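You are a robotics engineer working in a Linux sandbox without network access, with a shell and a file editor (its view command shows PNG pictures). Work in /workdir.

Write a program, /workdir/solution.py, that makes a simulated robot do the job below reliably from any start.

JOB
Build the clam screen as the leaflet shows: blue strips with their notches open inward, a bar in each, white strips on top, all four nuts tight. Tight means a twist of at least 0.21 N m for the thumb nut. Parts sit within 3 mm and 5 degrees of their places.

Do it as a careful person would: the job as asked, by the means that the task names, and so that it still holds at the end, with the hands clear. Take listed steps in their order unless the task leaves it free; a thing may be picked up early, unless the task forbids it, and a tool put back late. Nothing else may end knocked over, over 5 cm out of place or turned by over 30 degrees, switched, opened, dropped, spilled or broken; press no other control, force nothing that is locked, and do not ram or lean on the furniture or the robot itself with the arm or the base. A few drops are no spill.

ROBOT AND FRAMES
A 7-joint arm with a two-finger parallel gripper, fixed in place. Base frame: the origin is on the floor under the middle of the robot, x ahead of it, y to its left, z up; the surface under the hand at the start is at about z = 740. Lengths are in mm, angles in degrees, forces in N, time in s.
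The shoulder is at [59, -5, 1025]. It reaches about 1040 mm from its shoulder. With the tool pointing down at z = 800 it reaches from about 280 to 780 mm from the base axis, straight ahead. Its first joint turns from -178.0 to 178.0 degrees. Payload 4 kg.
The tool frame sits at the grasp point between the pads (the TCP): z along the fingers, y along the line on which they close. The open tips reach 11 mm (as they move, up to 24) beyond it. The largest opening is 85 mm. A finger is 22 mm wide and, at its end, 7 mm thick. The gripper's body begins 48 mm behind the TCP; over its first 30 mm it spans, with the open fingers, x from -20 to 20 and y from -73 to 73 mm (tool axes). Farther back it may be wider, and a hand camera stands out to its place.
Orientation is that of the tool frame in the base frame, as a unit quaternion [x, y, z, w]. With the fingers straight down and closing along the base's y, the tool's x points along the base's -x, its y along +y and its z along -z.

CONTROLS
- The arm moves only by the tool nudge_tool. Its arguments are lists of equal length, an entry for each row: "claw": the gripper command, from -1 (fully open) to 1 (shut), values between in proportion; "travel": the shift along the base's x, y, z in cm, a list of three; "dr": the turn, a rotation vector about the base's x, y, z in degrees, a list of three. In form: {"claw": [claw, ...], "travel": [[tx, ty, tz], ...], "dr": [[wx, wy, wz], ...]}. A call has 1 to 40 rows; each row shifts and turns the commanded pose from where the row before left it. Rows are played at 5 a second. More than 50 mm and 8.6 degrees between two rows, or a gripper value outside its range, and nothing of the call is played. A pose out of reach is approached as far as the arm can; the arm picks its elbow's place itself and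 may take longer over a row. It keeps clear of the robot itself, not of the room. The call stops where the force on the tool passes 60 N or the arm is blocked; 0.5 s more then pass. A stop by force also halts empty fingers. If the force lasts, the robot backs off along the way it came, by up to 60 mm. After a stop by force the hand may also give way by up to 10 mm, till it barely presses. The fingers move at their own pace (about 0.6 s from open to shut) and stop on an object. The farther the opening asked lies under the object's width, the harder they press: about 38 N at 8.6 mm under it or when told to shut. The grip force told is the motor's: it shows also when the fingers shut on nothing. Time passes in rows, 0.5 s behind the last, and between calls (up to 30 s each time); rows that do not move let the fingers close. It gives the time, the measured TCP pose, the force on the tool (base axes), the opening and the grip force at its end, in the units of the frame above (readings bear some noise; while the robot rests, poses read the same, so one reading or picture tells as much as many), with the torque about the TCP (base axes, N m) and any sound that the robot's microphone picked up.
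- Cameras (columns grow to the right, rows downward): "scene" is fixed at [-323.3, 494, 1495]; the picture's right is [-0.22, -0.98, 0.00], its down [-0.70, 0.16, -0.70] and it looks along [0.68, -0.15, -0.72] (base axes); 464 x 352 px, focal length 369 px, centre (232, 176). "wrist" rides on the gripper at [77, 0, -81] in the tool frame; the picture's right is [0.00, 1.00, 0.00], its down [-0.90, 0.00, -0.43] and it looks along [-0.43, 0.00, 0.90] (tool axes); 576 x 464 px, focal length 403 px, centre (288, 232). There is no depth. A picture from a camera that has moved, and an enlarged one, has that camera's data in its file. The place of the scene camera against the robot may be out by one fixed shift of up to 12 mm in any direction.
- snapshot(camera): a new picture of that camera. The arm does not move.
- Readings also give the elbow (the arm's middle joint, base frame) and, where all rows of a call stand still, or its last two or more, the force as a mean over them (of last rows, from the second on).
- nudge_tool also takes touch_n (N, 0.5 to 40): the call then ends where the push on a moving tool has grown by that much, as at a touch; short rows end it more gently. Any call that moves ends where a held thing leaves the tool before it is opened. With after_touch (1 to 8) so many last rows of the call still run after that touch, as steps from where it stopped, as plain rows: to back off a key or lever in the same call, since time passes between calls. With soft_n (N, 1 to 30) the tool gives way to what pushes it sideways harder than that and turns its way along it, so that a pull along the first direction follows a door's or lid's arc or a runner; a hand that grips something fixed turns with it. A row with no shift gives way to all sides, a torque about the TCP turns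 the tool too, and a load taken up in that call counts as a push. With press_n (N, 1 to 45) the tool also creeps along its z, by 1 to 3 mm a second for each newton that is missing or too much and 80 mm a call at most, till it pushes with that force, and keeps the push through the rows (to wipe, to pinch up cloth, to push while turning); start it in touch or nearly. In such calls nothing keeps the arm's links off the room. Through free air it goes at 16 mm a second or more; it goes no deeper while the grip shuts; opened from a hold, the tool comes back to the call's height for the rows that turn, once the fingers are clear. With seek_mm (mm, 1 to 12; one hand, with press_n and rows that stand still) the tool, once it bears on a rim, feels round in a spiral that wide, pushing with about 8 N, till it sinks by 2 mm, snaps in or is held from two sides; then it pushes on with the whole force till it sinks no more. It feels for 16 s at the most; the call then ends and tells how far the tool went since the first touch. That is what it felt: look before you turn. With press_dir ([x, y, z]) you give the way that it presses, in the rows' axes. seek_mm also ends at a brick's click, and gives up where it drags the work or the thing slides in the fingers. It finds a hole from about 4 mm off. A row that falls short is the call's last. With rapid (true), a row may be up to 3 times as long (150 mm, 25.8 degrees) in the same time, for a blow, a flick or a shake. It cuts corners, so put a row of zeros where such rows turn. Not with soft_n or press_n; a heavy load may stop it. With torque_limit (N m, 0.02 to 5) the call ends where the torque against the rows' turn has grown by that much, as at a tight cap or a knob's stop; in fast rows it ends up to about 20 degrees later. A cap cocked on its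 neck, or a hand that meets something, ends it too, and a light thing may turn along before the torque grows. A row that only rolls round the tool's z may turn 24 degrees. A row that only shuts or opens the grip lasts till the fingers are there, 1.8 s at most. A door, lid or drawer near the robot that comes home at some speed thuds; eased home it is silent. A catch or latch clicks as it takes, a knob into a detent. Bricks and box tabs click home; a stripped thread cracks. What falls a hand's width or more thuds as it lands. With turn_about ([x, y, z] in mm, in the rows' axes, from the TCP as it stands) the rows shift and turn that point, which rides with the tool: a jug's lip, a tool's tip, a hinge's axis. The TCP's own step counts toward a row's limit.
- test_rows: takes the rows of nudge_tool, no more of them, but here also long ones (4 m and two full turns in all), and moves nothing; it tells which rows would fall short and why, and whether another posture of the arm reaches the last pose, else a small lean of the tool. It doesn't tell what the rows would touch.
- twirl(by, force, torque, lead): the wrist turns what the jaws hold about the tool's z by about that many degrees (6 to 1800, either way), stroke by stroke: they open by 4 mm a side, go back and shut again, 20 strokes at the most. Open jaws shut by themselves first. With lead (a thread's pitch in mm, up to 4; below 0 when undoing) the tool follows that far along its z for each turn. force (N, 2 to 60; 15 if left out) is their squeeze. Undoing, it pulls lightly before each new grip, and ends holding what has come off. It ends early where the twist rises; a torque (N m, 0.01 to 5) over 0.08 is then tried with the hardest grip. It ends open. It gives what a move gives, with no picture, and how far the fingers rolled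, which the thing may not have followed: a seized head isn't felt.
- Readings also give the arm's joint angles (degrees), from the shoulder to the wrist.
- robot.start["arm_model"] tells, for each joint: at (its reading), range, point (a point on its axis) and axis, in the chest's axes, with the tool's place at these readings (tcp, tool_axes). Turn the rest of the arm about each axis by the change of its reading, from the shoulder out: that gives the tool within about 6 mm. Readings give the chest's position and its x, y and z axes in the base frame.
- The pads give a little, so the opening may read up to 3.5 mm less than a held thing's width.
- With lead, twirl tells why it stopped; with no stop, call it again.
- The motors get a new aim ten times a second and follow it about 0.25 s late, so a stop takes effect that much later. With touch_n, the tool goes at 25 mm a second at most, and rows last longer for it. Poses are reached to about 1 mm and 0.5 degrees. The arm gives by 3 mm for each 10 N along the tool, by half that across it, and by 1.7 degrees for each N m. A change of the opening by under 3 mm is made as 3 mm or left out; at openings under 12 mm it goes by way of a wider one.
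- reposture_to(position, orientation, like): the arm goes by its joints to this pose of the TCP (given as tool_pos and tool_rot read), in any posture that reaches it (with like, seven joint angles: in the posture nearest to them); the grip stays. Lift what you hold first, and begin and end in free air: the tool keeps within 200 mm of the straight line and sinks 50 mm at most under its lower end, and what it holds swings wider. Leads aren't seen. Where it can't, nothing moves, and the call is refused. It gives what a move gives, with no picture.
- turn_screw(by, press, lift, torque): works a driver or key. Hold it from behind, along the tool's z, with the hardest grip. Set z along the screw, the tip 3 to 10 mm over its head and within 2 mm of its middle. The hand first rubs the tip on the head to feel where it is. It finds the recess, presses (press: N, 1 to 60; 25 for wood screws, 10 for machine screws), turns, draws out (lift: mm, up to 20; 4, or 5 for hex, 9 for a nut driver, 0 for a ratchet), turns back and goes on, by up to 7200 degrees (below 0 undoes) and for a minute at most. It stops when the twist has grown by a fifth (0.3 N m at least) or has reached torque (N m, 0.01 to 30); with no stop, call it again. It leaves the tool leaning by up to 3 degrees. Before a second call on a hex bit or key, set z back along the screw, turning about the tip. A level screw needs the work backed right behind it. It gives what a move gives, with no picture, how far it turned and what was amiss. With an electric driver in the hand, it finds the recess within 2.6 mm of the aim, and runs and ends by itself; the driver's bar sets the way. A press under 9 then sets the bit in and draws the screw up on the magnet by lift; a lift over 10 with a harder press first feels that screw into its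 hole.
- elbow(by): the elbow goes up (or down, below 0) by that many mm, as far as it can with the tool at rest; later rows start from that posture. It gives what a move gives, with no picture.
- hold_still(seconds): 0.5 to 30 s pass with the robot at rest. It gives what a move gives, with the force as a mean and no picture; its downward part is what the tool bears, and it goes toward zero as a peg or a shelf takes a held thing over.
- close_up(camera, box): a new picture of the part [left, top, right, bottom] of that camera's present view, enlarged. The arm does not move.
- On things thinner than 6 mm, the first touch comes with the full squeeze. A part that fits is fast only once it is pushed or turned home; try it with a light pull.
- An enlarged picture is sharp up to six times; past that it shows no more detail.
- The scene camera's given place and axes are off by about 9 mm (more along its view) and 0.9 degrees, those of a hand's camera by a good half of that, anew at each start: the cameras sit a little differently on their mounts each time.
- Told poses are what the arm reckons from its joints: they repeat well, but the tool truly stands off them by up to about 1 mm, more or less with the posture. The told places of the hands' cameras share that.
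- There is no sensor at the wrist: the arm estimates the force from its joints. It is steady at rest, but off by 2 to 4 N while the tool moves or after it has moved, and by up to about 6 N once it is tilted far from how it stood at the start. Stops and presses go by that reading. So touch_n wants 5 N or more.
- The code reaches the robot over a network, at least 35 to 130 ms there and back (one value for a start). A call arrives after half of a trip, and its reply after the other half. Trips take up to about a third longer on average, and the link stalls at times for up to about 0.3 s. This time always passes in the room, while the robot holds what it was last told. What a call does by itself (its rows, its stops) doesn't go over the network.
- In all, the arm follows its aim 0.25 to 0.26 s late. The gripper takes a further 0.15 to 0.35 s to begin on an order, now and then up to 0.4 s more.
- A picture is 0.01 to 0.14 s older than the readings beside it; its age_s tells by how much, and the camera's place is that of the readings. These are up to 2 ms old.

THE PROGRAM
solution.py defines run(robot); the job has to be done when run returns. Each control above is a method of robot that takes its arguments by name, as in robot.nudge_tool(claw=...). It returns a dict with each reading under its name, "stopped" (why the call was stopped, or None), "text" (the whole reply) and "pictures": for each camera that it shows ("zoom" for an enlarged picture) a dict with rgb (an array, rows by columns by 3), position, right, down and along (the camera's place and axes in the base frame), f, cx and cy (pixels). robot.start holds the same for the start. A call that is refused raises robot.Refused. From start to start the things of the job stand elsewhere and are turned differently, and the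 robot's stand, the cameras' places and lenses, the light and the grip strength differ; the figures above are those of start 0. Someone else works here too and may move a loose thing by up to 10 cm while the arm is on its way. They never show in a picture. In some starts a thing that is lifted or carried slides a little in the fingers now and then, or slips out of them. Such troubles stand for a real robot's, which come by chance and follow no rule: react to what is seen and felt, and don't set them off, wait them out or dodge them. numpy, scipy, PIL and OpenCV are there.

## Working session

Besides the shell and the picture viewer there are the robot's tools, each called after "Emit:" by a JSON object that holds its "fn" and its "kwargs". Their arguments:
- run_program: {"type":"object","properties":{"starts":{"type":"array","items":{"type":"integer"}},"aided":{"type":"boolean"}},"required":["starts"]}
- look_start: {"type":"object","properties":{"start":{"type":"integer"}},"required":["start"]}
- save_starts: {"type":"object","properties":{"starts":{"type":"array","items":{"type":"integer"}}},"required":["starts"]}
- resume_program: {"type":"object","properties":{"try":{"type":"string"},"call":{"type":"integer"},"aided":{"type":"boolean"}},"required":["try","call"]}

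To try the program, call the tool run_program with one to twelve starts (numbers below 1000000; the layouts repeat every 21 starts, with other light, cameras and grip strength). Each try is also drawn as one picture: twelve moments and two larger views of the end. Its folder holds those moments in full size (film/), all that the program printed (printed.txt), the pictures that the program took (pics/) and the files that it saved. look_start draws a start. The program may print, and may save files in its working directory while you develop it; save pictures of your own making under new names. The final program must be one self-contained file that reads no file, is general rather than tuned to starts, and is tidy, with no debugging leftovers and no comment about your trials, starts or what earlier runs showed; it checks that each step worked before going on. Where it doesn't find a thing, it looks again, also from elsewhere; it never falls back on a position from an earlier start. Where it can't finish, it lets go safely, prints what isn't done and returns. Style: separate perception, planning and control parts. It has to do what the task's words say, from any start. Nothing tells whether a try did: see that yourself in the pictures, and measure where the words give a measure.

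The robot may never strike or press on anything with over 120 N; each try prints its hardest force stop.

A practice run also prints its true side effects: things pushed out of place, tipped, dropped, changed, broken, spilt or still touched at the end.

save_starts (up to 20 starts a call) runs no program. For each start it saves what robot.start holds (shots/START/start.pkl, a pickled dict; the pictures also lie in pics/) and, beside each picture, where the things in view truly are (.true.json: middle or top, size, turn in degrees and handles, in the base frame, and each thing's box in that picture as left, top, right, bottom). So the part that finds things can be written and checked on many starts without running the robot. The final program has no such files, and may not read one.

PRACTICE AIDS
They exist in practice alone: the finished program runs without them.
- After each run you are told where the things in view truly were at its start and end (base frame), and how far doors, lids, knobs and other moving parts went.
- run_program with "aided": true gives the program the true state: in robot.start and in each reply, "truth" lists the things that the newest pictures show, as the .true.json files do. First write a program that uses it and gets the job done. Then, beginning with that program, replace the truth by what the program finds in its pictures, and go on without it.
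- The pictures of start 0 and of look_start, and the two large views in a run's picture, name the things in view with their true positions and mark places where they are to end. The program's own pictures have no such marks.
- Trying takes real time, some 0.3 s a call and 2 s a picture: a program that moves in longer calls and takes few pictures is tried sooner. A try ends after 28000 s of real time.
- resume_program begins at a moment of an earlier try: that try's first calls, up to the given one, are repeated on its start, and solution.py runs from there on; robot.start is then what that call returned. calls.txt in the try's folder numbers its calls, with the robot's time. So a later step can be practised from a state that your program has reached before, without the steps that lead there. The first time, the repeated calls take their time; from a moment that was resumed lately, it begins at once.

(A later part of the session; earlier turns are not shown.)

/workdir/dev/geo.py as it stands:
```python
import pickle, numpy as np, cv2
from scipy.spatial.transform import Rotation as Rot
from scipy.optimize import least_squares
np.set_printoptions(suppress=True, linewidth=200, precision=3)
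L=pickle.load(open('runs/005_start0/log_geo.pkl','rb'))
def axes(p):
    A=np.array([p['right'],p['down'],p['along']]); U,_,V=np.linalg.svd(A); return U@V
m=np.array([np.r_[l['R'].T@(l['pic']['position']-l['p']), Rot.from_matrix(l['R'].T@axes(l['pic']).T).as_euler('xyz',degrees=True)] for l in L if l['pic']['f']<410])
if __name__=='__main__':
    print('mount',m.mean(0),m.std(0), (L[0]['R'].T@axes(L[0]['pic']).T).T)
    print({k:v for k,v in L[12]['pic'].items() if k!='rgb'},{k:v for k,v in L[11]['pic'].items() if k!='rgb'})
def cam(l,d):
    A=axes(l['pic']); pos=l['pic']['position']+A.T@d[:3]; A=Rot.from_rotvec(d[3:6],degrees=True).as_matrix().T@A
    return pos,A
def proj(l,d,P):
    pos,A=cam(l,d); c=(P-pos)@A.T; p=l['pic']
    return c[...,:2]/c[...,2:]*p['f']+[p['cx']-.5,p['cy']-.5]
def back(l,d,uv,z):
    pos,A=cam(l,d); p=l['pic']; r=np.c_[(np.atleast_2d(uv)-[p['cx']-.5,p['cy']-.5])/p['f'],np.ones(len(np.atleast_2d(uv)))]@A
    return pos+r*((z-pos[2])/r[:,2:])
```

```bash
cd /workdir && cat solution.py | tail -150; ls shots/0 shots/0/pics; cat shots/0/pics/*wrist*.true.json | head -150
```

```text
import numpy as np, time, pickle
from scipy.spatial.transform import Rotation as Rot
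from PIL import Image
np.set_printoptions(suppress=True, linewidth=200)
def down(yaw,tilt=0):
    """tool pointing down, camera side (tool x) toward heading yaw; tilt>0: fingers point toward +x"""
    c,s=np.cos(np.radians(yaw)),np.sin(np.radians(yaw))
    return np.array([[c,s,0],[s,-c,0],[0,0,-1.]])@Rot.from_euler('y',tilt,degrees=True).as_matrix()
class A:
    def __init__(s,robot):
        s.r=robot; s.last=robot.start; s.claw=-1; s.log=[]
        s.upd(s.last); s.sync()
    def sync(s): s.cp=s.p.copy(); s.cR=s.R.copy()
    def upd(s,o):
        s.last=o
        s.p=np.array(o['tool_pos'],float); s.R=Rot.from_quat(o['tool_rot']).as_matrix()
        return o
    def show(s,tag=''):
        o=s.last
        print(tag,'t',o['time'],'cmd',np.round(s.cp,1),'err',np.round(s.p-s.cp,1),np.round(Rot.from_matrix(s.R@s.cR.T).as_rotvec(degrees=True),2),o['stopped'],o['joint angles'],o['wrist_force'],o['wrist_torque'],o['width'])
    def go(s,p,R=None,step=45,rest=0,tag='go',**kw):
        R=s.cR if R is None else R
        d=np.array(p,float)-s.cp; w=Rot.from_matrix(R@s.cR.T).as_rotvec(degrees=True)
        n=int(max(1,np.ceil(np.linalg.norm(d)/step),np.ceil(np.linalg.norm(w)/8)))
        o=s.r.nudge_tool(claw=[s.claw]*(n+rest),travel=[list(d/n/10)]*n+[[0,0,0]]*rest,dr=[list(w/n)]*n+[[0,0,0]]*rest,**kw)
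        s.cp=np.array(p,float); s.cR=R
        s.upd(o); s.show(tag)
        if o['stopped']: print(o['text']); s.sync()
        return o
    def repo(s,p,R,like=None):
        kw={} if like is None else dict(like=list(like))
        o=s.upd(s.r.reposture_to(position=list(map(float,p)),orientation=list(Rot.from_matrix(R).as_quat()),**kw)); s.cp=np.array(p,float); s.cR=R; s.show('repo'); return o
    def hold(s,t=0.5):
        s.upd(s.r.hold_still(seconds=t)); s.show('hold')
    def grip(s,w):
        s.claw=float(np.clip(1-2*w/85,-1,1))
        o=s.upd(s.r.nudge_tool(claw=[s.claw],travel=[[0,0,0]],dr=[[0,0,0]]))
        print('grip',w,o['width'],o['grasp_force']); return o
    def snap(s,tag,box=None):
        o=s.r.snapshot(camera='wrist') if box is None else s.r.close_up(camera='wrist',box=box)
        p=list(o['pictures'].values())[0]
        s.log.append(dict(tag=tag,pic=p,p=s.p,R=s.R,cp=s.cp,cR=s.cR,q=s.last['joint angles'],w=s.last['width'])); return p
    def save(s,name): pickle.dump(s.log,open(name,'wb'))
SH=np.array([60.,0.])
def wrap(a): return (a+180)%360-180
def azim(p): return np.degrees(np.arctan2(p[1]-SH[1],p[0]-SH[0]))
class B(A):
    def home(s):
        az=azim(s.p); rel=0
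        r=np.hypot(*(s.p[:2]-SH))
        s.repo(s.p,down(az),[az,30,0,90,0,60,0]); s.h=az; s.rel=0; s.t=0
    def to(s,p,h=None,t=None,rest=0,tag='to',step=45,**kw):
        p=np.array(p,float); h=s.h if h is None else h; t=s.t if t is None else t
        rel=wrap(h-azim(p)); h0=azim(s.cp)+s.rel; h1=azim(p)+rel
        n=int(max(1,np.ceil(np.linalg.norm(p-s.cp)/step),np.ceil(np.hypot(h1-h0,t-s.t)/8)))
        tr=[];dr=[];R=s.cR
        for k in range(1,n+1):
            Rn=down(h0+(h1-h0)*k/n,s.t+(t-s.t)*k/n); dr.append(list(Rot.from_matrix(Rn@R.T).as_rotvec(degrees=True))); R=Rn
            tr.append(list((p-s.cp)/n/10))
        tr+=[[0,0,0]]*rest; dr+=[[0,0,0]]*rest
        for i in range(0,len(tr),40):
            o=s.upd(s.r.nudge_tool(claw=[s.claw]*len(tr[i:i+40]),travel=tr[i:i+40],dr=dr[i:i+40],**kw))
        s.cp=p; s.cR=R; s.h=h1; s.rel=rel; s.t=t; s.show(tag)
        if o['stopped'] or 'commanded pose is now' in o['text']:
            print(o['text'].split('\n')[-1]); s.sync()
        elif np.linalg.norm(s.p-s.cp)>5 and not kw:
            print(o['text']); raise RuntimeError('short')
        return o
def run(robot):
    a=B(robot); a.home(); OFF=np.array([.7,0,0])
    def U(h): return np.array([np.cos(np.radians(h)),np.sin(np.radians(h)),0])
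    def exact(p,h):
        p=np.array(p)-OFF; a.to(p,h,rest=2); 
        for k in range(2):
            if np.linalg.norm((a.p-p)[:2])<.35: break
            e=a.p-p; a.to(a.cp+[0,0,4]); a.to(a.cp-e-[0,0,4],rest=2)
        a.cp=a.p.copy()
    A_,B_=np.array([513.99,143.69,0]),np.array([724.39,336.99,0]); h=np.degrees(np.arctan2(*(B_-A_)[1::-1]))
    g=B_-65.5*U(h)
    a.to(g+[0,0,900],h); a.grip(38); exact(g+[0,0,790],h); a.snap('pre'); a.to(a.cp-[0,0,25],touch_n=12); a.grip(0); a.snap('grasped'); g0=a.p.copy()
    a.to(a.cp+[0,0,75],step=20); a.snap('lifted'); a.hold(2); a.snap('lifted')
    Fc=np.array([436.01,370.92,0]); hf=-47.85; stud=Fc+143*U(hf)+85*U(hf+90)
    a.to([500,330,845],hf); a.snap('carried')
    t=stud-65.5*U(hf)
    a.to(t-25*U(hf+90)+[0,0,832],hf,rest=2); a.snap('beside')
    exact(t+[0,0,828],hf); a.snap('above')
    for k in range(3): a.to(a.cp-[0,0,5],touch_n=12); a.snap('lower')
    a.to(np.r_[a.cp[:2],780],touch_n=12); a.snap('home'); a.grip(36); a.snap('released'); a.to(a.cp+[0,0,70]); a.snap('after')
    a.to(Fc+[0,0,950],42,25); a.snap('after')
    # bar
    a.to([190,660,900],56,0); a.grip(24)
    e=np.array([240.1,729.9,0]); g=e-68*U(56)
    exact(g+[0,0,790],56); a.snap('bar'); a.to(a.cp-[0,0,23],touch_n=12); a.grip(0); a.snap('bar'); a.to(a.cp+[0,0,75],step=20); a.snap('bar')
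    t=Fc+15.5*U(hf)+(91.5-68)*U(hf+90); a.to(t+[0,0,845],hf+90); exact(t+[0,0,800],hf+90); a.snap('bar'); a.to(np.r_[a.cp[:2],778],touch_n=10); a.snap('bar'); a.grip(22); a.snap('bar'); a.to(a.cp+[0,0,70]); a.snap('bar')
    # nut
    n=np.array([298.45,253.8,0]); a.to(n+[0,0,870],42); a.grip(44); exact(n+[0,0,795],42); a.snap('nut'); a.to(a.cp-[0,0,27],touch_n=12); a.grip(0); a.snap('nut'); a.to(a.cp+[0,0,80],step=20); a.snap('nut')
    stud=Fc+143*U(hf)-85*U(hf+90); a.to(stud+[0,0,848]); exact(stud+[0,0,832],42); a.snap('nut'); a.to(a.cp-[0,0,15],touch_n=6); a.snap('nut'); print(a.last['text'])
    for k in range(4):
        o=a.upd(robot.twirl(by=720 if k==0 else 1800,lead=1.0,torque=.3)); print(o['text']); a.snap('twirl')
    a.sync(); a.claw=0; a.to(a.cp+[0,0,60]); a.snap('end')
    a.save('log.pkl')
shots/0:
pics
start.pkl

shots/0/pics:
000_scene.json
000_scene.png
000_scene.true.json
000_wrist.json
000_wrist.png
000_wrist.true.json
{"time_s": 0.0, "things": [{"name": "screen frame", "centre": [434.0, 371.0, 769.0], "size": [332.0, 200.0, 58.0], "yaw": -48.0, "tilt": 0, "foot_top_z": [740.0, 797.0], "box": [325, 0, 576, 311]}, {"name": "steel bar", "centre": [112.0, 705.0, 750.0], "size": [10.0, 183.0, 10.0], "yaw": -34.0, "tilt": 0, "foot_top_z": [745.0, 755.0]}, {"name": "steel bar", "centre": [135.0, 685.0, 750.0], "size": [10.0, 183.0, 10.0], "yaw": -34.0, "tilt": 0, "foot_top_z": [745.0, 755.0]}, {"name": "steel bar", "centre": [161.0, 669.0, 750.0], "size": [10.0, 183.0, 10.0], "yaw": -34.0, "tilt": 0, "foot_top_z": [745.0, 755.0]}, {"name": "steel bar", "centre": [187.0, 656.0, 750.0], "size": [10.0, 183.0, 10.0], "yaw": -34.0, "tilt": 0, "foot_top_z": [745.0, 755.0]}, {"name": "steel bar", "centre": [213.0, 639.0, 750.0], "size": [10.0, 183.0, 10.0], "yaw":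 -34.0, "tilt": 0, "foot_top_z": [745.0, 755.0]}, {"name": "steel bar", "centre": [236.0, 620.0, 750.0], "size": [10.0, 183.0, 10.0], "yaw": -34.0, "tilt": 0, "foot_top_z": [745.0, 755.0]}, {"name": "steel bar", "centre": [259.0, 601.0, 750.0], "size": [10.0, 183.0, 10.0], "yaw": -34.0, "tilt": 0, "foot_top_z": [745.0, 755.0]}, {"name": "steel bar", "centre": [285.0, 585.0, 750.0], "size": [10.0, 183.0, 10.0], "yaw": -34.0, "tilt": 0, "foot_top_z": [745.0, 755.0]}, {"name": "notched strip", "centre": [618.0, 240.0, 748.0], "size": [316.0, 22.0, 15.0], "yaw": 43.0, "tilt": 0, "foot_top_z": [740.0, 755.0], "box": [263, 179, 427, 357]}, {"name": "clamp strip", "centre": [831.0, 216.0, 745.0], "size": [316.0, 22.0, 10.0], "yaw": -130.0, "tilt": 0, "foot_top_z": [740.0, 750.0], "box": [236, 364, 410, 464]}, {"name": "notched strip", "centre": [660.0, 154.0, 748.0], "size": [316.0, 22.0, 15.0], "yaw": 51.0, "tilt": 0, "foot_top_z": [740.0, 755.0], "box": [162, 235, 401, 403]}, {"name": "clamp strip", "centre": [760.0, -23.0, 745.0], "size": [316.0, 22.0, 10.0], "yaw": 24.0, "tilt": 0, "foot_top_z": [740.0, 750.0], "box": [54, 284, 215, 464]}, {"name": "thumb nut", "centre": [297.0, 253.0, 748.0], "size": [28.0, 28.0, 17.0], "yaw": -73.0, "tilt": 0, "foot_top_z": [740.0, 757.0]}, {"name": "thumb nut", "centre": [352.0, 211.0, 748.0], "size": [28.0, 28.0, 17.0], "yaw": 87.0, "tilt": 0, "foot_top_z": [740.0, 757.0], "box": [352, 0, 391, 25]}, {"name": "thumb nut", "centre": [147.0, 496.0, 748.0], "size": [28.0, 28.0, 17.0], "yaw": -32.0, "tilt": 0, "foot_top_z": [740.0, 757.0]}]}
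```

View /workdir/start0/pics/000_scene.png

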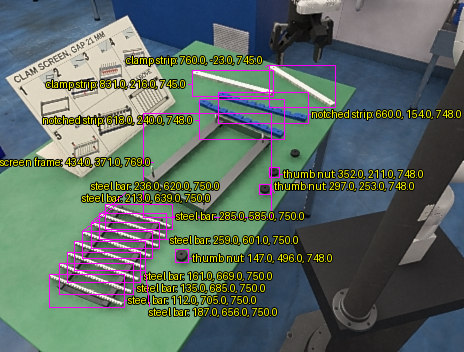

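View /workdir/start0/pics/000_wrist.png

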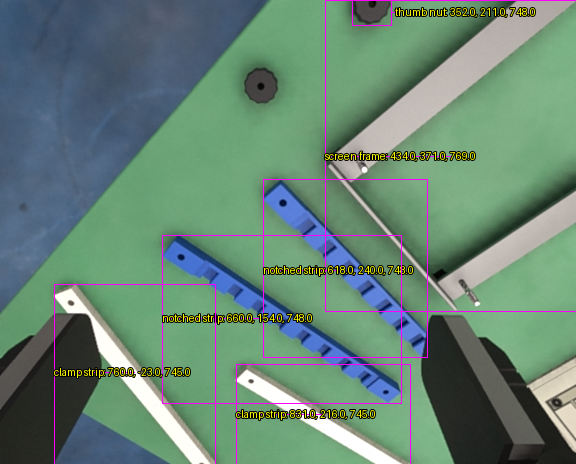

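```bash
cd /workdir && cat dev/geo4.py dev/geo2.py dev/mont.py dev/dump.py; ls runs/006_start0/pics | head -80; cat runs/006_start0/printed.txt | cut -c1-260 | head -120
```

```text
import sys; sys.path.insert(0,'dev')
from geo import *
import geo
d0,F0,g0=pickle.load(open('/tmp/cal.pkl','rb'))
def proj(l,d,P):
    A=axes(l['pic'])@Rot.from_rotvec(d[6:9],degrees=True).as_matrix().T
    pos=l['pic']['position']+A.T@d[:3]; A=Rot.from_rotvec(d[3:6],degrees=True).as_matrix().T@A
    c=(P-pos)@A.T; p=l['pic']; x=c[...,:2]/c[...,2:]
    x=x*(1+d[9]*1e-2+d[10]*1e-2*(x**2).sum(-1,keepdims=True))
    return x*p['f']+[p['cx']-.5,p['cy']-.5]
def W(F,P):
    a=np.radians(F[2]); c,s=np.cos(a),np.sin(a); P=np.array(P,float)
    return np.stack([F[0]+c*P[...,0]-s*P[...,1],F[1]+s*P[...,0]+c*P[...,1],P[...,2]],-1)
def edges(g):
    E=[]; t=np.linspace(-125,125,40)
    for s in(-1,1):
        E.append((np.c_[t,s*g[0]+0*t,g[2]+0*t],(0,-s,0))); E.append((np.c_[t,s*g[1]+0*t,g[2]+0*t],(0,s,0)))
    t=np.linspace(-60,60,20)
    for s in(-1,1):
        E.append((np.c_[s*g[3]+0*t,t,g[5]+0*t],(-s,0,0))); E.append((np.c_[s*g[4]+0*t,t,g[5]+0*t],(s,0,0)))
    return np.concatenate([e[0] for e in E]),np.concatenate([np.tile(e[1],(len(e[0]),1)) for e in E]),np.concatenate([[k]*len(e[0]) for k,e in enumerate(E)])
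def find(im,a,n,reach):
    s=np.arange(-reach-1,reach+1.01,.25); q=(a[:,None]+n[:,None]*s[None,:,None]).astype(np.float32)
    pr=cv2.remap(im,q[...,0],q[...,1],cv2.INTER_LINEAR); gr=pr[:,8:]-pr[:,:-8]; k=gr.argmax(1)
    kk=np.clip(k,1,gr.shape[1]-2); ar=np.arange(len(k)); y0,y1,y2=gr[ar,kk-1],gr[ar,kk],gr[ar,kk+1]
    off=s[4:-4][kk]+.25*.5*(y0-y2)/np.minimum(y0-2*y1+y2,-1e-9)
    return a+n*off[:,None],(k>0)&(k<gr.shape[1]-1),gr.max(1)
use=[0,1,2,3,4,5,6,7,8,9,10,11,13,15,17,19,21,30,37]
holes={'A':([513.99,143.69,755.3],3.6,[26,27,0,1,2,30],1),'B':([724.39,336.99,755.7],3.6,[29,6,2,30,10],1),'S':([468.97,207.85,797.5],2.0,[12,14,16],-1)}
CH={'norm':lambda a:((a[...,1]-(a[...,0]+a[...,2])/2)/(a.sum(2)+12)*3,.08),'lin':lambda a:(a[...,1]-(a[...,0]+a[...,2])/2,6),'red':lambda a:(1.0*a[...,1]-1.5*a[...,0],10),'R':lambda a:(-a[...,0],10)}
ang=np.radians(np.arange(0,360,15)); U=np.c_[np.cos(ang),np.sin(ang),0*ang]
for name,ch in CH.items():
  for free in ((),(6,7,8),(6,7,8,9,10)):
    d=np.r_[d0,np.zeros(5)]; F=F0; g=g0; H=np.array([h[0]+[h[1]] for h in holes.values()])
    for it in range(3):
        P,N,K=edges(g); M=[]
        for i in use:
            im,thr=ch(L[i]['pic']['rgb'].astype(np.float32)); im=cv2.GaussianBlur(im,(0,0),.7)
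            a=proj(L[i],d,W(F,P)); T=np.c_[-N[:,1],N[:,0],N[:,2]]
            t=proj(L[i],d,W(F,P+T))-a; n=np.c_[-t[:,1],t[:,0]]/np.linalg.norm(t,axis=1)[:,None]
            n*=np.sign(((proj(L[i],d,W(F,P+N))-a)*n).sum(1))[:,None]
            m,ok,st=find(im,a,n,2.5); ok&=(st>thr)&(a[:,0]>8)&(a[:,0]<568)&(a[:,1]>8)&(a[:,1]<290)
            M.append((i,ok,m,n))
        C=[]
        for k,(h,hh) in enumerate(zip(H,holes.values())):
            for i in hh[2]:
                a=proj(L[i],d,h[:3]+h[3]*U); n=a-proj(L[i],d,h[:3]); n/=np.linalg.norm(n,axis=1)[:,None]
                m,ok,st=find(cv2.GaussianBlur(hh[3]*L[i]['pic']['rgb'][...,2].astype(np.float32),(0,0),.7),a,n,2.5 if hh[3]>0 else 4); C.append((k,i,ok&(st>8),m,n))
        fr=list(range(6))+list(free)
        def un(x):
            dd=d.copy(); dd[fr]=x[:len(fr)]; x=x[len(fr):]; return dd,x[:3],x[3:9],x[9:].reshape(-1,4)
        def res(x):
            dd,FF,gg,HH=un(x); Pw=W(FF,edges(gg)[0])
            return np.concatenate([((proj(L[i],dd,Pw[ok])-m[ok])*n[ok]).sum(1) for i,ok,m,n in M]+[((proj(L[i],dd,HH[k,:3]+HH[k,3]*U[ok])-m[ok])*n[ok]).sum(1) for k,i,ok,m,n in C]+[dd[6:9]/.3])
        r=least_squares(res,np.r_[d[fr],F,g,H.ravel()],loss='soft_l1',f_scale=.4); d,F,g,H=un(r.x)
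    a=np.radians(F[2]); q=H[2,:2]-F[:2]
    print(name,d.round(2),F.round(2),g.round(2),'res',np.median(abs(r.fun)).round(3),len(r.fun),'stud',(q@[np.cos(a),np.sin(a)]).round(2),(q@[-np.sin(a),np.cos(a)]).round(2),H[:,2].round(2),np.linalg.norm(H[0,:2]-H[1,:2]).round(2))
import sys; sys.path.insert(0,'dev')
from geo import *
obs=[(0,503,21),(0,100,240),(0,447,250),(1,56,11),(1,272,325),(1,453,247),(2,505,28),(2,277,326),(2,99,238),(6,89,151),(6,477,166),(5,168,76),(5,400,85),(7,171,75),(7,402,83),(8,155,177),(8,413,186)]
def W(F,P):
    a=np.radians(F[2]); c,s=np.cos(a),np.sin(a); P=np.array(P,float)
    return np.stack([F[0]+c*P[...,0]-s*P[...,1],F[1]+s*P[...,0]+c*P[...,1],P[...,2]],-1)
S=np.array([(i,j) for i in(-1,1) for j in(-1,1)])
def studs(x): return W(x[6:9],np.c_[S*x[9:11],[x[11]]*4])
x=np.r_[np.zeros(6),434,371,-48,145,87,797.5]
ids=[np.argmin(np.linalg.norm(proj(L[i],x[:6],studs(x))-[u,v],axis=1)) for i,u,v in obs]
r=least_squares(lambda x:np.concatenate([proj(L[i],x[:6],studs(x)[k])-[u,v] for (i,u,v),k in zip(obs,ids)]),x); x=r.x
print(x,np.std(r.fun))
d=x[:6]
# edge fit.  g: vi vo zr ui uo ze
g=np.array([68,99,762,162,166,780.]); F=x[6:9]
def green(l):
    a=l['pic']['rgb'].astype(np.float32)+4
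    return (a[...,1]-(a[...,0]+a[...,2])/2)/a.sum(2)*3
def edges(g):
    E=[]
    t=np.linspace(-125,125,40)
    for s in(-1,1):
        E.append((np.c_[t,s*g[0]+0*t,g[2]+0*t],(0,-s,0))); E.append((np.c_[t,s*g[1]+0*t,g[2]+0*t],(0,s,0)))
    t=np.linspace(-60,60,20)
    for s in(-1,1):
        E.append((np.c_[s*g[3]+0*t,t,g[5]+0*t],(-s,0,0))); E.append((np.c_[s*g[4]+0*t,t,g[5]+0*t],(s,0,0)))
    return np.concatenate([e[0] for e in E]),np.concatenate([np.tile(e[1],(len(e[0]),1)) for e in E]),np.concatenate([[k]*len(e[0]) for k,e in enumerate(E)])
use=[0,1,2,3,4,5,6,7,8,9,10,11,13,15,17,19,21,30,37]
G={i:cv2.GaussianBlur(green(L[i]),(0,0),0.8) for i in use}
for it,reach in enumerate((14,10,6,3,3,2)):
    P,N,K=edges(g); M=[]
    for i in use:
        a=proj(L[i],d,W(F,P)); T=np.c_[-N[:,1],N[:,0],N[:,2]]
        t=proj(L[i],d,W(F,P+T))-a; n=np.c_[-t[:,1],t[:,0]]/np.linalg.norm(t,axis=1)[:,None]
        n*=np.sign(((proj(L[i],d,W(F,P+N))-a)*n).sum(1))[:,None]
        s=np.arange(-reach-1,reach+1.01,.25); q=(a[:,None]+n[:,None]*s[None,:,None]).astype(np.float32)
        pr=cv2.remap(G[i],q[...,0],q[...,1],cv2.INTER_LINEAR); gr=pr[:,8:]-pr[:,:-8]; k=gr.argmax(1)
        ok=(gr.max(1)>0.08)&(a[:,0]>8)&(a[:,0]<568)&(a[:,1]>8)&(a[:,1]<290)&(k>0)&(k<gr.shape[1]-1)
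        kk=np.clip(k,1,gr.shape[1]-2); ar=np.arange(len(k)); y0,y1,y2=gr[ar,kk-1],gr[ar,kk],gr[ar,kk+1]
        off=s[4:-4][kk]+.25*.5*(y0-y2)/np.minimum(y0-2*y1+y2,-1e-9)
        M.append((i,ok,a+n*off[:,None],n))
    def res(x,split=False):
        P,_,_=edges(x[9:]); Pw=W(x[6:9],P)
        out=[((proj(L[i],x[:6],Pw[ok])-m[ok])*n[ok]).sum(1) for i,ok,m,n in M]
        return out if split else np.concatenate(out)
    r=least_squares(res,np.r_[d,F,g],loss='soft_l1',f_scale=.5); d,F,g=r.x[:6],r.x[6:9],r.x[9:]
    print(d,F,g,np.median(abs(r.fun)),len(r.fun))
for (i,ok,m,n),e in zip(M,res(r.x,True)):
    print(i,[f'{np.median(e[K[ok]==k]):5.2f}' if (K[ok]==k).sum()>3 else '  -  ' for k in range(8)])
pickle.dump((d,F,g),open('/tmp/cal.pkl','wb'))
import sys
from PIL import Image, ImageDraw
out=sys.argv[1]; cols=int(sys.argv[2]); fs=sys.argv[3:]
ims=[Image.open(f).convert('RGB') for f in fs]
w=max(i.width for i in ims); h=max(i.height for i in ims)
rows=(len(ims)+cols-1)//cols
W=Image.new('RGB',(w*cols,h*rows))
for k,i in enumerate(ims):
    W.paste(i,(w*(k%cols),h*(k//cols))); ImageDraw.Draw(W).text((w*(k%cols)+3,h*(k//cols)+3),fs[k].split('/')[-1],fill=(255,255,0))
W.save(out); print(W.size,[i.size for i in ims][:12])
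import pickle,sys,os,shutil
from PIL import Image
L=pickle.load(open(sys.argv[1],'rb')); shutil.rmtree('/tmp/g',ignore_errors=True); os.makedirs('/tmp/g')
for i,l in enumerate(L): Image.fromarray(l['pic']['rgb']).save(f'/tmp/g/{i:02d}_{l["tag"]}.png')
print([(i,l['tag']) for i,l in enumerate(L)])
000_scene.json
000_scene.png
000_wrist.json
000_wrist.png
011_wrist.json
011_wrist.png
015_wrist.json
015_wrist.png
017_wrist.json
017_wrist.png
020_wrist.json
020_wrist.png
022_wrist.json
022_wrist.png
024_wrist.json
024_wrist.png
027_wrist.json
027_wrist.png
029_wrist.json
029_wrist.png
031_wrist.json
031_wrist.png
033_wrist.json
033_wrist.png
035_wrist.json
035_wrist.png
038_wrist.json
038_wrist.png
040_wrist.json
040_wrist.png
042_wrist.json
042_wrist.png
052_wrist.json
052_wrist.png
055_wrist.json
055_wrist.png
058_wrist.json
058_wrist.png
066_wrist.json
066_wrist.png
068_wrist.json
068_wrist.png
070_wrist.json
070_wrist.png
073_wrist.json
073_wrist.png
082_wrist.json
082_wrist.png
086_wrist.json
086_wrist.png
088_wrist.json
088_wrist.png
092_wrist.json
092_wrist.png
094_wrist.json
094_wrist.png
097_wrist.json
097_wrist.png
100_wrist.json
100_wrist.png
103_wrist.json
103_wrist.png
105_wrist.json
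105_wrist.png
repo t 8.1 cmd [ 446.1  141.2 1030.8] err [-0.5 -0.4 -0.1] [0.21 0.15 0.19] None [9.3, 15.9, -13.7, 91.1, 3.6, 73.5, -3.3] [0.2, 3.1, 1.3] [-0.51, 0.07, -0.03] 85.2
to t 10.3 cmd [676.2 292.7 900. ] err [ 0.4 -0.5  0.1] [ 0.    0.   -0.01] None [21.9, 62.0, -14.0, 31.7, 12.4, 87.2, 13.4] [-0.4, 2.4, 1.8] [-0.43, 0.04, 0.01] 85.2
grip 38 38.4 0.1
to t 13.3 cmd [675.5 292.7 790. ] err [ 0.6 -0.8 -0.3] [-0.04  0.11 -0.01] None [21.2, 66.6, -13.2, 42.2, 12.8, 72.3, 12.1] [0.5, 2.3, 2.2] [-0.46, 0.21, 0.07] 38.4
to t 14.1 cmd [675.5 292.7 794. ] err [ 0.6 -0.7  0.3] [0.   0.   0.13] None [21.2, 66.2, -13.3, 42.0, 12.7, 72.8, 12.2] [0.2, 2.2, 0.2] [-0.35, 0.18, 0.04] 38.4
to t 15.2 cmd [674.8 293.5 790.3] err [ 0.4 -0.3 -0.7] [-0.04  0.11  0.13] None [21.4, 66.5, -13.2, 42.2, 12.7, 72.3, 12.0] [-2.3, 2.3, 1.9] [-0.31, -0.23, 0.08] 38.4
to t 16.0 cmd [674.8 293.5 794.3] err [-0.  -0.3  0.7] [0.   0.   0.13] None [21.4, 66.1, -13.2, 42.2, 12.7, 72.7, 12.0] [-0.2, 1.1, 0.2] [-0.13, 0.12, 0.08] 38.4
to t 17.2 cmd [675.1 292.9 790.7] err [-0.1 -0.2 -0.2] [-0.04  0.11  0.13] None [21.3, 66.4, -13.2, 42.4, 12.7, 72.3, 12.0] [0.8, 1.8, -1.3] [-0.33, 0.18, 0.13] 38.4
to t 18.8 cmd [675.  292.7 765.5] err [ 0.7  0.4 -0.3] [-0.04  0.11  0.13] None [21.3, 68.2, -12.9, 43.1, 12.8, 69.8, 11.9] [-0.9, 3.4, 0.8] [-0.58, -0.04, 0.14] 38.4
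grip 0 21.9 37.9
to t 21.5 cmd [675.  292.7 840.5] err [0.2 0.3 0.1] [-0.04  0.11  0.13] None [21.6, 63.6, -13.2, 39.0, 12.1, 78.3, 12.7] [-0.1, 4.6, -1.0] [-0.6, 0.04, -0.03] 21.9
hold t 24.1 cmd [675.  292.7 840.5] err [0.7 0.1 0.4] [0.   0.   0.13] None [21.6, 63.6, -13.2, 39.0, 12.1, 78.2, 12.7] [-0.5, 4.6, 0.9] [-0.57, -0.07, 0.0] 21.9
to t 27.2 cmd [500. 330. 845.] err [ 0.3 -0.5  1.1] [-0.26 -0.01 -0.16] None [41.0, 43.5, 7.5, 80.4, -5.9, 56.7, -80.4] [-0.5, 1.6, 1.3] [-0.44, -0.07, -0.15] 21.9
to t 28.5 cmd [532.5 353.7 832. ] err [-0.3 -0.   0.3] [ 0.1  -0.05 -0.16] None [40.5, 49.1, 7.4, 71.4, -6.4, 59.8, -80.3] [-0.8, 2.3, -1.4] [-0.4, -0.05, -0.01] 21.9
to t 29.8 cmd [550.3 370.5 828. ] err [-0.1  0.3  0.4] [ 0.1  -0.05 -0.05] None [40.5, 52.5, 7.5, 64.7, -6.7, 63.1, -80.8] [-1.2, 1.7, 0.1] [-0.37, -0.12, -0.03] 21.9
to t 30.6 cmd [550.2 370.8 823.4] err [ 0.1 -0.1  0.1] [ 0.1  -0.05 -0.05] None [40.5, 52.8, 7.5, 64.9, -6.7, 62.5, -80.8] [-2.2, 3.5, -1.3] [-0.64, -0.25, 0.11] 21.9
to t 31.5 cmd [550.2 370.8 818.4] err [ 0.3 -0.6  0.3] [ 0.    0.   -0.05] None [40.4, 53.2, 7.4, 65.1, -6.8, 62.0, -80.6] [-0.2, 2.1, 0.9] [-0.41, 0.09, 0.04] 21.9
to t 32.4 cmd [550.2 370.8 813.4] err [ 0.4 -0.9  0. ] [ 0.1  -0.05 -0.16] None [40.4, 53.6, 7.4, 65.4, -6.8, 61.3, -80.6] [0.2, 2.6, 1.4] [-0.47, 0.14, 0.1] 21.9
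to t 34.5 cmd [550.2 370.8 780. ] err [ 0.2  0.  12. ] [ 0.85  0.5  -0.16] stopped in row 1: the force on the tool changed by as much as was asked; the commanded pose now lies on the row's line, as far along as the tool got [39.7, 55.2, 6.8, 66.2, -7.6, 59.0, 
stopped in row 1: the force on the tool changed by as much as was asked; the commanded pose now lies on the row's line, as far along as the tool got
grip 36 36.4 0.0
to t 36.8 cmd [550.4 370.8 862. ] err [ 0.5 -0.5  0. ] [-1.06 -0.41 -0.2 ] None [41.3, 50.7, 8.5, 61.9, -6.0, 68.1, -81.6] [-0.9, 3.0, -1.8] [-0.58, -0.07, -0.01] 36.4
to t 39.8 cmd [436.  370.9 950. ] err [ 0.7 -0.7  0.2] [ 0.36 -0.97 -0.23] None [35.7, 20.8, -12.9, 107.2, 15.6, 27.4, -17.2] [-0.8, 1.3, 0.5] [-0.29, 0.12, -0.04] 36.4
to t 42.5 cmd [190. 660. 900.] err [ 0.6 -0.6 -1.6] [ 0.58 -0.6  -0.05] None [74.4, 59.0, -15.6, 38.9, 14.1, 82.7, -28.3] [-0.5, 1.3, 2.0] [-0.02, 0.03, 0.0] 36.4
grip 24 24.5 0.0
to t 45.2 cmd [201.4 673.5 790. ] err [ 1.1 -0.4 -1. ] [ 0.63 -0.7  -0.05] None [73.8, 67.1, -14.5, 41.4, 14.6, 72.0, -28.0] [0.9, 3.2, -0.4] [-0.36, 0.12, 0.1] 24.5
to t 46.0 cmd [201.4 673.5 794. ] err [ 1.  -0.6 -0.4] [ 0.63 -0.7  -0.05] None [73.8, 66.7, -14.5, 41.4, 14.5, 72.4, -28.0] [1.9, 1.7, -0.3] [-0.27, 0.35, 0.01] 24.5
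to t 47.2 cmd [200.2 674.  791. ] err [ 1.1 -1.2 -0.6] [ 0.63 -0.7  -0.05] None [73.9, 66.9, -14.5, 41.5, 14.6, 72.1, -28.1] [-0.6, 2.8, 1.0] [-0.55, 0.08, 0.08] 24.5
to t 47.9 cmd [200.2 674.  795. ] err [ 1.  -1.3 -1. ] [ 0.63 -0.7  -0.05] None [73.9, 66.7, -14.5, 41.3, 14.5, 72.5, -28.1] [0.1, 2.5, -0.8] [-0.46, 0.17, 0.02] 24.5
to t 49.1 cmd [200.3 674.7 790.6] err [ 1.1 -0.9 -0.6] [ 0.63 -0.7  -0.05] None [74.0, 67.1, -14.4, 41.1, 14.5, 72.2, -28.0] [-1.0, 2.5, -0.1] [-0.33, -0.02, 0.0] 24.5
to t 50.8 cmd [201.4 673.8 767. ] err [-0.8  0.5 -0.1] [ 0.63 -0.7  -0.05] None [74.1, 68.6, -14.2, 42.0, 14.6, 69.9, -28.3] [-1.9, 1.1, 3.1] [-0.08, -0.03, 0.14] 24.5
grip 0 10.0 38.2
to t 53.5 cmd [201.4 673.8 842. ] err [-0.4  0.   0.3] [ 0.63 -0.7  -0.05] None [74.3, 64.2, -14.4, 37.6, 13.8, 78.5, -27.3] [0.2, 0.8, -0.2] [-0.16, 0.21, 0.23] 10.0
to t 55.9 cmd [463.8 375.2 845. ] err [ 0.7 -0.7  0.2] [ 0.44 -0.81  0.3 ] None [34.4, 44.2, -14.9, 81.0, 12.8, 55.6, -10.0] [-0.4, 3.0, -0.8] [-0.35, 0.13, -0.06] 10.0
to t 57.3 cmd [463.1 375.2 800. ] err [-0.4 -0.3 -0.3] [ 0.22 -0.9   0.3 ] None [35.2, 47.8, -13.7, 83.3, 13.9, 49.7, -11.1] [1.1, 1.4, -0.8] [-0.26, 0.05, 0.1] 10.0
to t 58.1 cmd [463.1 375.2 804. ] err [ 0.6 -0.3 -0.1] [ 0.29 -0.75  0.3 ] None [35.1, 47.6, -13.8, 83.0, 13.7, 50.3, -10.9] [0.0, 2.8, -0.9] [-0.37, 0.07, -0.18] 10.0
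to t 59.2 cmd [463.6 375.5 800.3] err [ 0.1 -0.2 -0.4] [ 0.22 -0.9   0.3 ] None [35.2, 47.9, -13.7, 83.0, 13.8, 49.9, -11.0] [0.1, 1.9, -1.5] [-0.25, 0.07, 0.16] 10.0
to t 60.0 cmd [463.6 375.5 804.3] err [ 0.3 -0.2 -0.1] [ 0.33 -0.86  0.3 ] None [35.2, 47.6, -13.8, 82.9, 13.7, 50.4, -10.9] [-0.1, 2.9, -1.1] [-0.45, 0.12, -0.04] 10.0
to t 61.2 cmd [463.  375.4 800.4] err [-0.3  0.2 -1. ] [ 0.22 -0.9   0.2 ] None [35.3, 48.0, -13.7, 83.1, 13.8, 49.8, -11.1] [0.8, 2.2, 0.7] [-0.29, 0.19, 0.15] 10.0
to t 62.9 cmd [462.7 375.6 778. ] err [0.4 0.  7.8] [ 0.22 -0.9   0.2 ] stopped in row 1: the force on the tool changed by as much as was asked; the commanded pose now lies on the row's line, as far along as the tool got [35.5, 49.2, -13.3, 83.6, 14.1, 48.0, -
stopped in row 1: the force on the tool changed by as much as was asked; the commanded pose now lies on the row's line, as far along as the tool got
grip 22 21.9 0.0
to t 65.2 cmd [463.1 375.6 855.8] err [ 0.2 -0.7 -0.2] [ 0.47  0.06 -0.21] None [34.2, 43.8, -15.1, 79.7, 11.8, 57.9, -9.6] [-0.2, 1.6, -0.5] [-0.36, 0.01, -0.03] 21.9
to t 67.0 cmd [298.4 253.8 870. ] err [ 0.2 -1.1 -0.5] [ 0.47  0.06 -0.06] None [32.2, 21.3, -17.8, 119.5, 9.3, 40.1, -14.1] [-0.8, 3.7, 0.5] [-0.57, 0.1, 0.02] 21.9
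grip 44 44.0 0.0
to t 69.6 cmd [297.8 253.8 795. ] err [ 0.2 -0.4 -0.5] [ 0.47  0.06 -0.06] None [36.5, 31.2, -13.0, 124.1, 14.5, 25.9, -18.9] [1.2, 2.2, 0.3] [-0.24, 0.27, 0.03] 44.0
to t 70.4 cmd [297.8 253.8 799. ] err [ 0.1 -0.4 -0.3] [ 0.47  0.06 -0.06] None [36.2, 30.6, -13.3, 123.9, 14.3, 26.6, -18.7] [-2.8, 2.7, 0.2] [-0.35, -0.25, 0.06] 44.0
to t 71.5 cmd [297.5 254.2 795.5] err [ 0.3 -1.2 -0.5] [ 0.47  0.06 -0.06] None [36.5, 31.2, -13.0, 124.0, 14.5, 26.0, -18.9] [1.9, 2.1, 2.4] [-0.31, 0.37, 0.01] 44.0
to t 72.3 cmd [297.5 254.2 799.5] err [ 0.4 -0.7 -1. ] [ 0.53  0.21 -0.06] None [36.3, 30.6, -13.3, 123.9, 14.3, 26.6, -18.7] [-0.7, 3.7, 1.4] [-0.55, 0.03, -0.02] 44.0
to t 73.5 cmd [297.4 255.  795.5] err [ 0.6 -0.7 -0.1] [ 0.47  0.06 -0.06] None [36.6, 31.1, -13.1, 123.9, 14.4, 26.1, -18.9] [1.4, 2.0, 0.0] [-0.35, 0.34, 0.19] 44.0
to t 75.2 cmd [298.  254.3 768.4] err [-0.7 -0.3 -0.4] [ 0.43  0.16 -0.06] None [38.5, 35.1, -10.6, 125.0, 16.0, 20.9, -20.3] [-0.7, 1.8, 1.2] [-0.24, 0.13, 0.09] 44.0
grip 0 26.0 37.8
to t 78.3 cmd [298.  254.3 848.4] err [-0.2  0.1  0.3] [ 0.39  0.27 -0.16] None [33.4, 24.0, -16.8, 120.8, 10.7, 36.3, -15.6] [-0.5, 0.7, -0.1] [-0.03, -0.05, -0.01] 26.0
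to t 79.8 cmd [469.  207.9 848. ] err [ 0.3 -0.5 -0.6] [ 0.49  0.31 -0.06] None [16.0, 34.8, -15.5, 100.0, 11.3, 46.7, 5.2] [-1.1, 2.5, 0.1] [-0.41, -0.19, 0.08] 26.0
to t 81.0 cmd [468.3 207.9 832. ] err [-0.3 -0.2 -0.1] [ 0.43  0.16 -0.06] None [16.6, 36.2, -14.9, 101.1, 11.9, 44.2, 4.6] [-0.3, 1.1, 0.1] [-0.25, 0.02, 0.09] 26.0
to t 82.6 cmd [468.  207.7 816.9] err [0.3 0.  2.5] [ 0.43  0.16 -0.16] stopped in row 1: the force on the tool changed by as much as was asked; the commanded pose now lies on the row's line, as far along as the tool got [16.9, 37.4, -14.4, 101.7, 12.4, 42.3, 
stopped in row 1: the force on the tool changed by as much as was asked; the commanded pose now lies on the row's line, as far along as the tool got
time: 82.6
tool_pos: [468.3, 207.7, 819.4]
tool_rot: [0.934, 0.357, 0.0, -0.004]
wrist_force: [-0.3, 3.6, 1.0]
wrist_torque: [-0.57, -0.09, 0.01]
width: 26.0
grasp_force: 38.0
joint angles: [16.9, 37.4, -14.4, 101.7, 12.4, 42.3, 4.1]
elbow: [305.0, 69.1, 1360.0]
joints allow a turn about the tool's z of: [250.0, -220.0]
chest position: [0.1, -0.0, 1024.7]
chest axes: [[1.0, 0.0, 0.0], [0.0, 1.0, 0.0], [0.0, 0.0, 1.0]]
stopped in row 1: the force on the tool changed by as much as was asked; the commanded pose now lies on the row's line, as far along as the tool got
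time: 131.9
tool_pos: [467.6, 208.5, 817.3]
tool_rot: [-0.355, 0.935, -0.001, 0.007]
wrist_force: [-1.4, 1.0, 0.5]
mean force: [-1.51, 1.01, 0.47]
wrist_torque: [-0.09, -0.09, 0.12]
width: 38.8
grasp_force: 0.2
joint angles: [52.5, 40.6, 39.1, 104.0, -34.0, 46.8, -134.8]
elbow: [234.2, 216.1, 1341.1]
chest position: [0.1, -0.0, 1024.7]
chest axes: [[1.0, 0.0, 0.0], [0.0, 1.0, 0.0], [0.0, 0.0, 1.0]]
fingers rolled: 720.0
strokes: 5
time: 191.2
tool_pos: [467.7, 210.1, 815.4]
tool_rot: [0.073, 0.997, -0.007, -0.002]
wrist_force: [-1.7, 2.1, 0.8]
mean force: [-2.0, 1.77, 0.75]
wrist_torque: [-0.37, -0.23, -0.01]
width: 39.3
grasp_force: 0.2
joint angles: [61.0, 47.2, 54.5, 102.8, -45.5, 55.6, -175.5]
elbow: [219.1, 268.9, 1307.0]
chest position: [0.1, -0.0, 1024.7]
chest axes: [[1.0, 0.0, 0.0], [0.0, 1.0, 0.0], [0.0, 0.0, 1.0]]
fingers rolled: 770.0
strokes: 5
time: 259.5
tool_pos: [466.8, 210.6, 814.0]
tool_rot: [-0.695, 0.719, -0.003, -0.009]
wrist_force: [-0.5, 1.5, 0.6]
mean force: [-0.39, 1.53, 0.5]
wrist_torque: [-0.23, -0.05, 0.03]
width: 39.3
grasp_force: 0.1
joint angles: [46.2, 39.5, 28.4, 102.1, -24.1, 45.6, -97.8]
elbow: [251.1, 190.1, 1348.1]
chest position: [0.1, -0.0, 1024.7]
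chest axes: [[1.0, 0.0, 0.0], [0.0, 1.0, 0.0], [0.0, 0.0, 1.0]]
fingers rolled: 660.0
strokes: 6
stopped: the twist at the wrist rose to the torque asked for
time: 271.5
tool_pos: [467.1, 210.8, 813.9]
tool_rot: [-0.645, 0.764, -0.002, -0.008]
wrist_force: [-1.1, 1.9, 2.3]
mean force: [-1.14, 1.98, 2.1]
wrist_torque: [-0.32, -0.1, 0.03]
width: 39.3
```

```bash
cd /workdir && P=runs/006_start0/pics; python3 dev/mont.py /tmp/m1.png 3 $P/011_wrist.png $P/017_wrist.png $P/024_wrist.png $P/027_wrist.png $P/035_wrist.png $P/042_wrist.png; python3 dev/mont.py /tmp/m2.png 3 $P/052_wrist.png $P/058_wrist.png $P/066_wrist.png $P/082_wrist.png $P/092_wrist.png $P/105_wrist.png; python3 dev/dump.py runs/005_start0/log_geo.pkl
```

```text
(1728, 928) [(576, 464), (576, 464), (576, 464), (576, 464), (576, 464), (576, 464)]
(1728, 928) [(576, 464), (576, 464), (576, 464), (576, 464), (576, 464), (576, 464)]
[(0, 'spin'), (1, 'spin'), (2, 'spin'), (3, 'spin'), (4, 'spin'), (5, 'tilt'), (6, 'tilt'), (7, 'tilt'), (8, 'tilt'), (9, 'leaflet'), (10, 'leaflet'), (11, 'stud'), (12, 'studzoom'), (13, 'stud'), (14, 'studzoom'), (15, 'stud'), (16, 'studzoom'), (17, 'stud'), (18, 'studzoom'), (19, 'stud'), (20, 'studzoom'), (21, 'stud'), (22, 'studzoom'), (23, 'nut'), (24, 'nutzoom'), (25, 'nut'), (26, 'blue'), (27, 'blue'), (28, 'blue'), (29, 'blue'), (30, 'blue'), (31, 'blue'), (32, 'white'), (33, 'white'), (34, 'rack'), (35, 'rack'), (36, 'rack'), (37, 'fingers'), (38, 'fingers'), (39, 'fingers'), (40, 'fingers'), (41, 'fingers'), (42, 'fingers'), (43, 'fingers')]
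```

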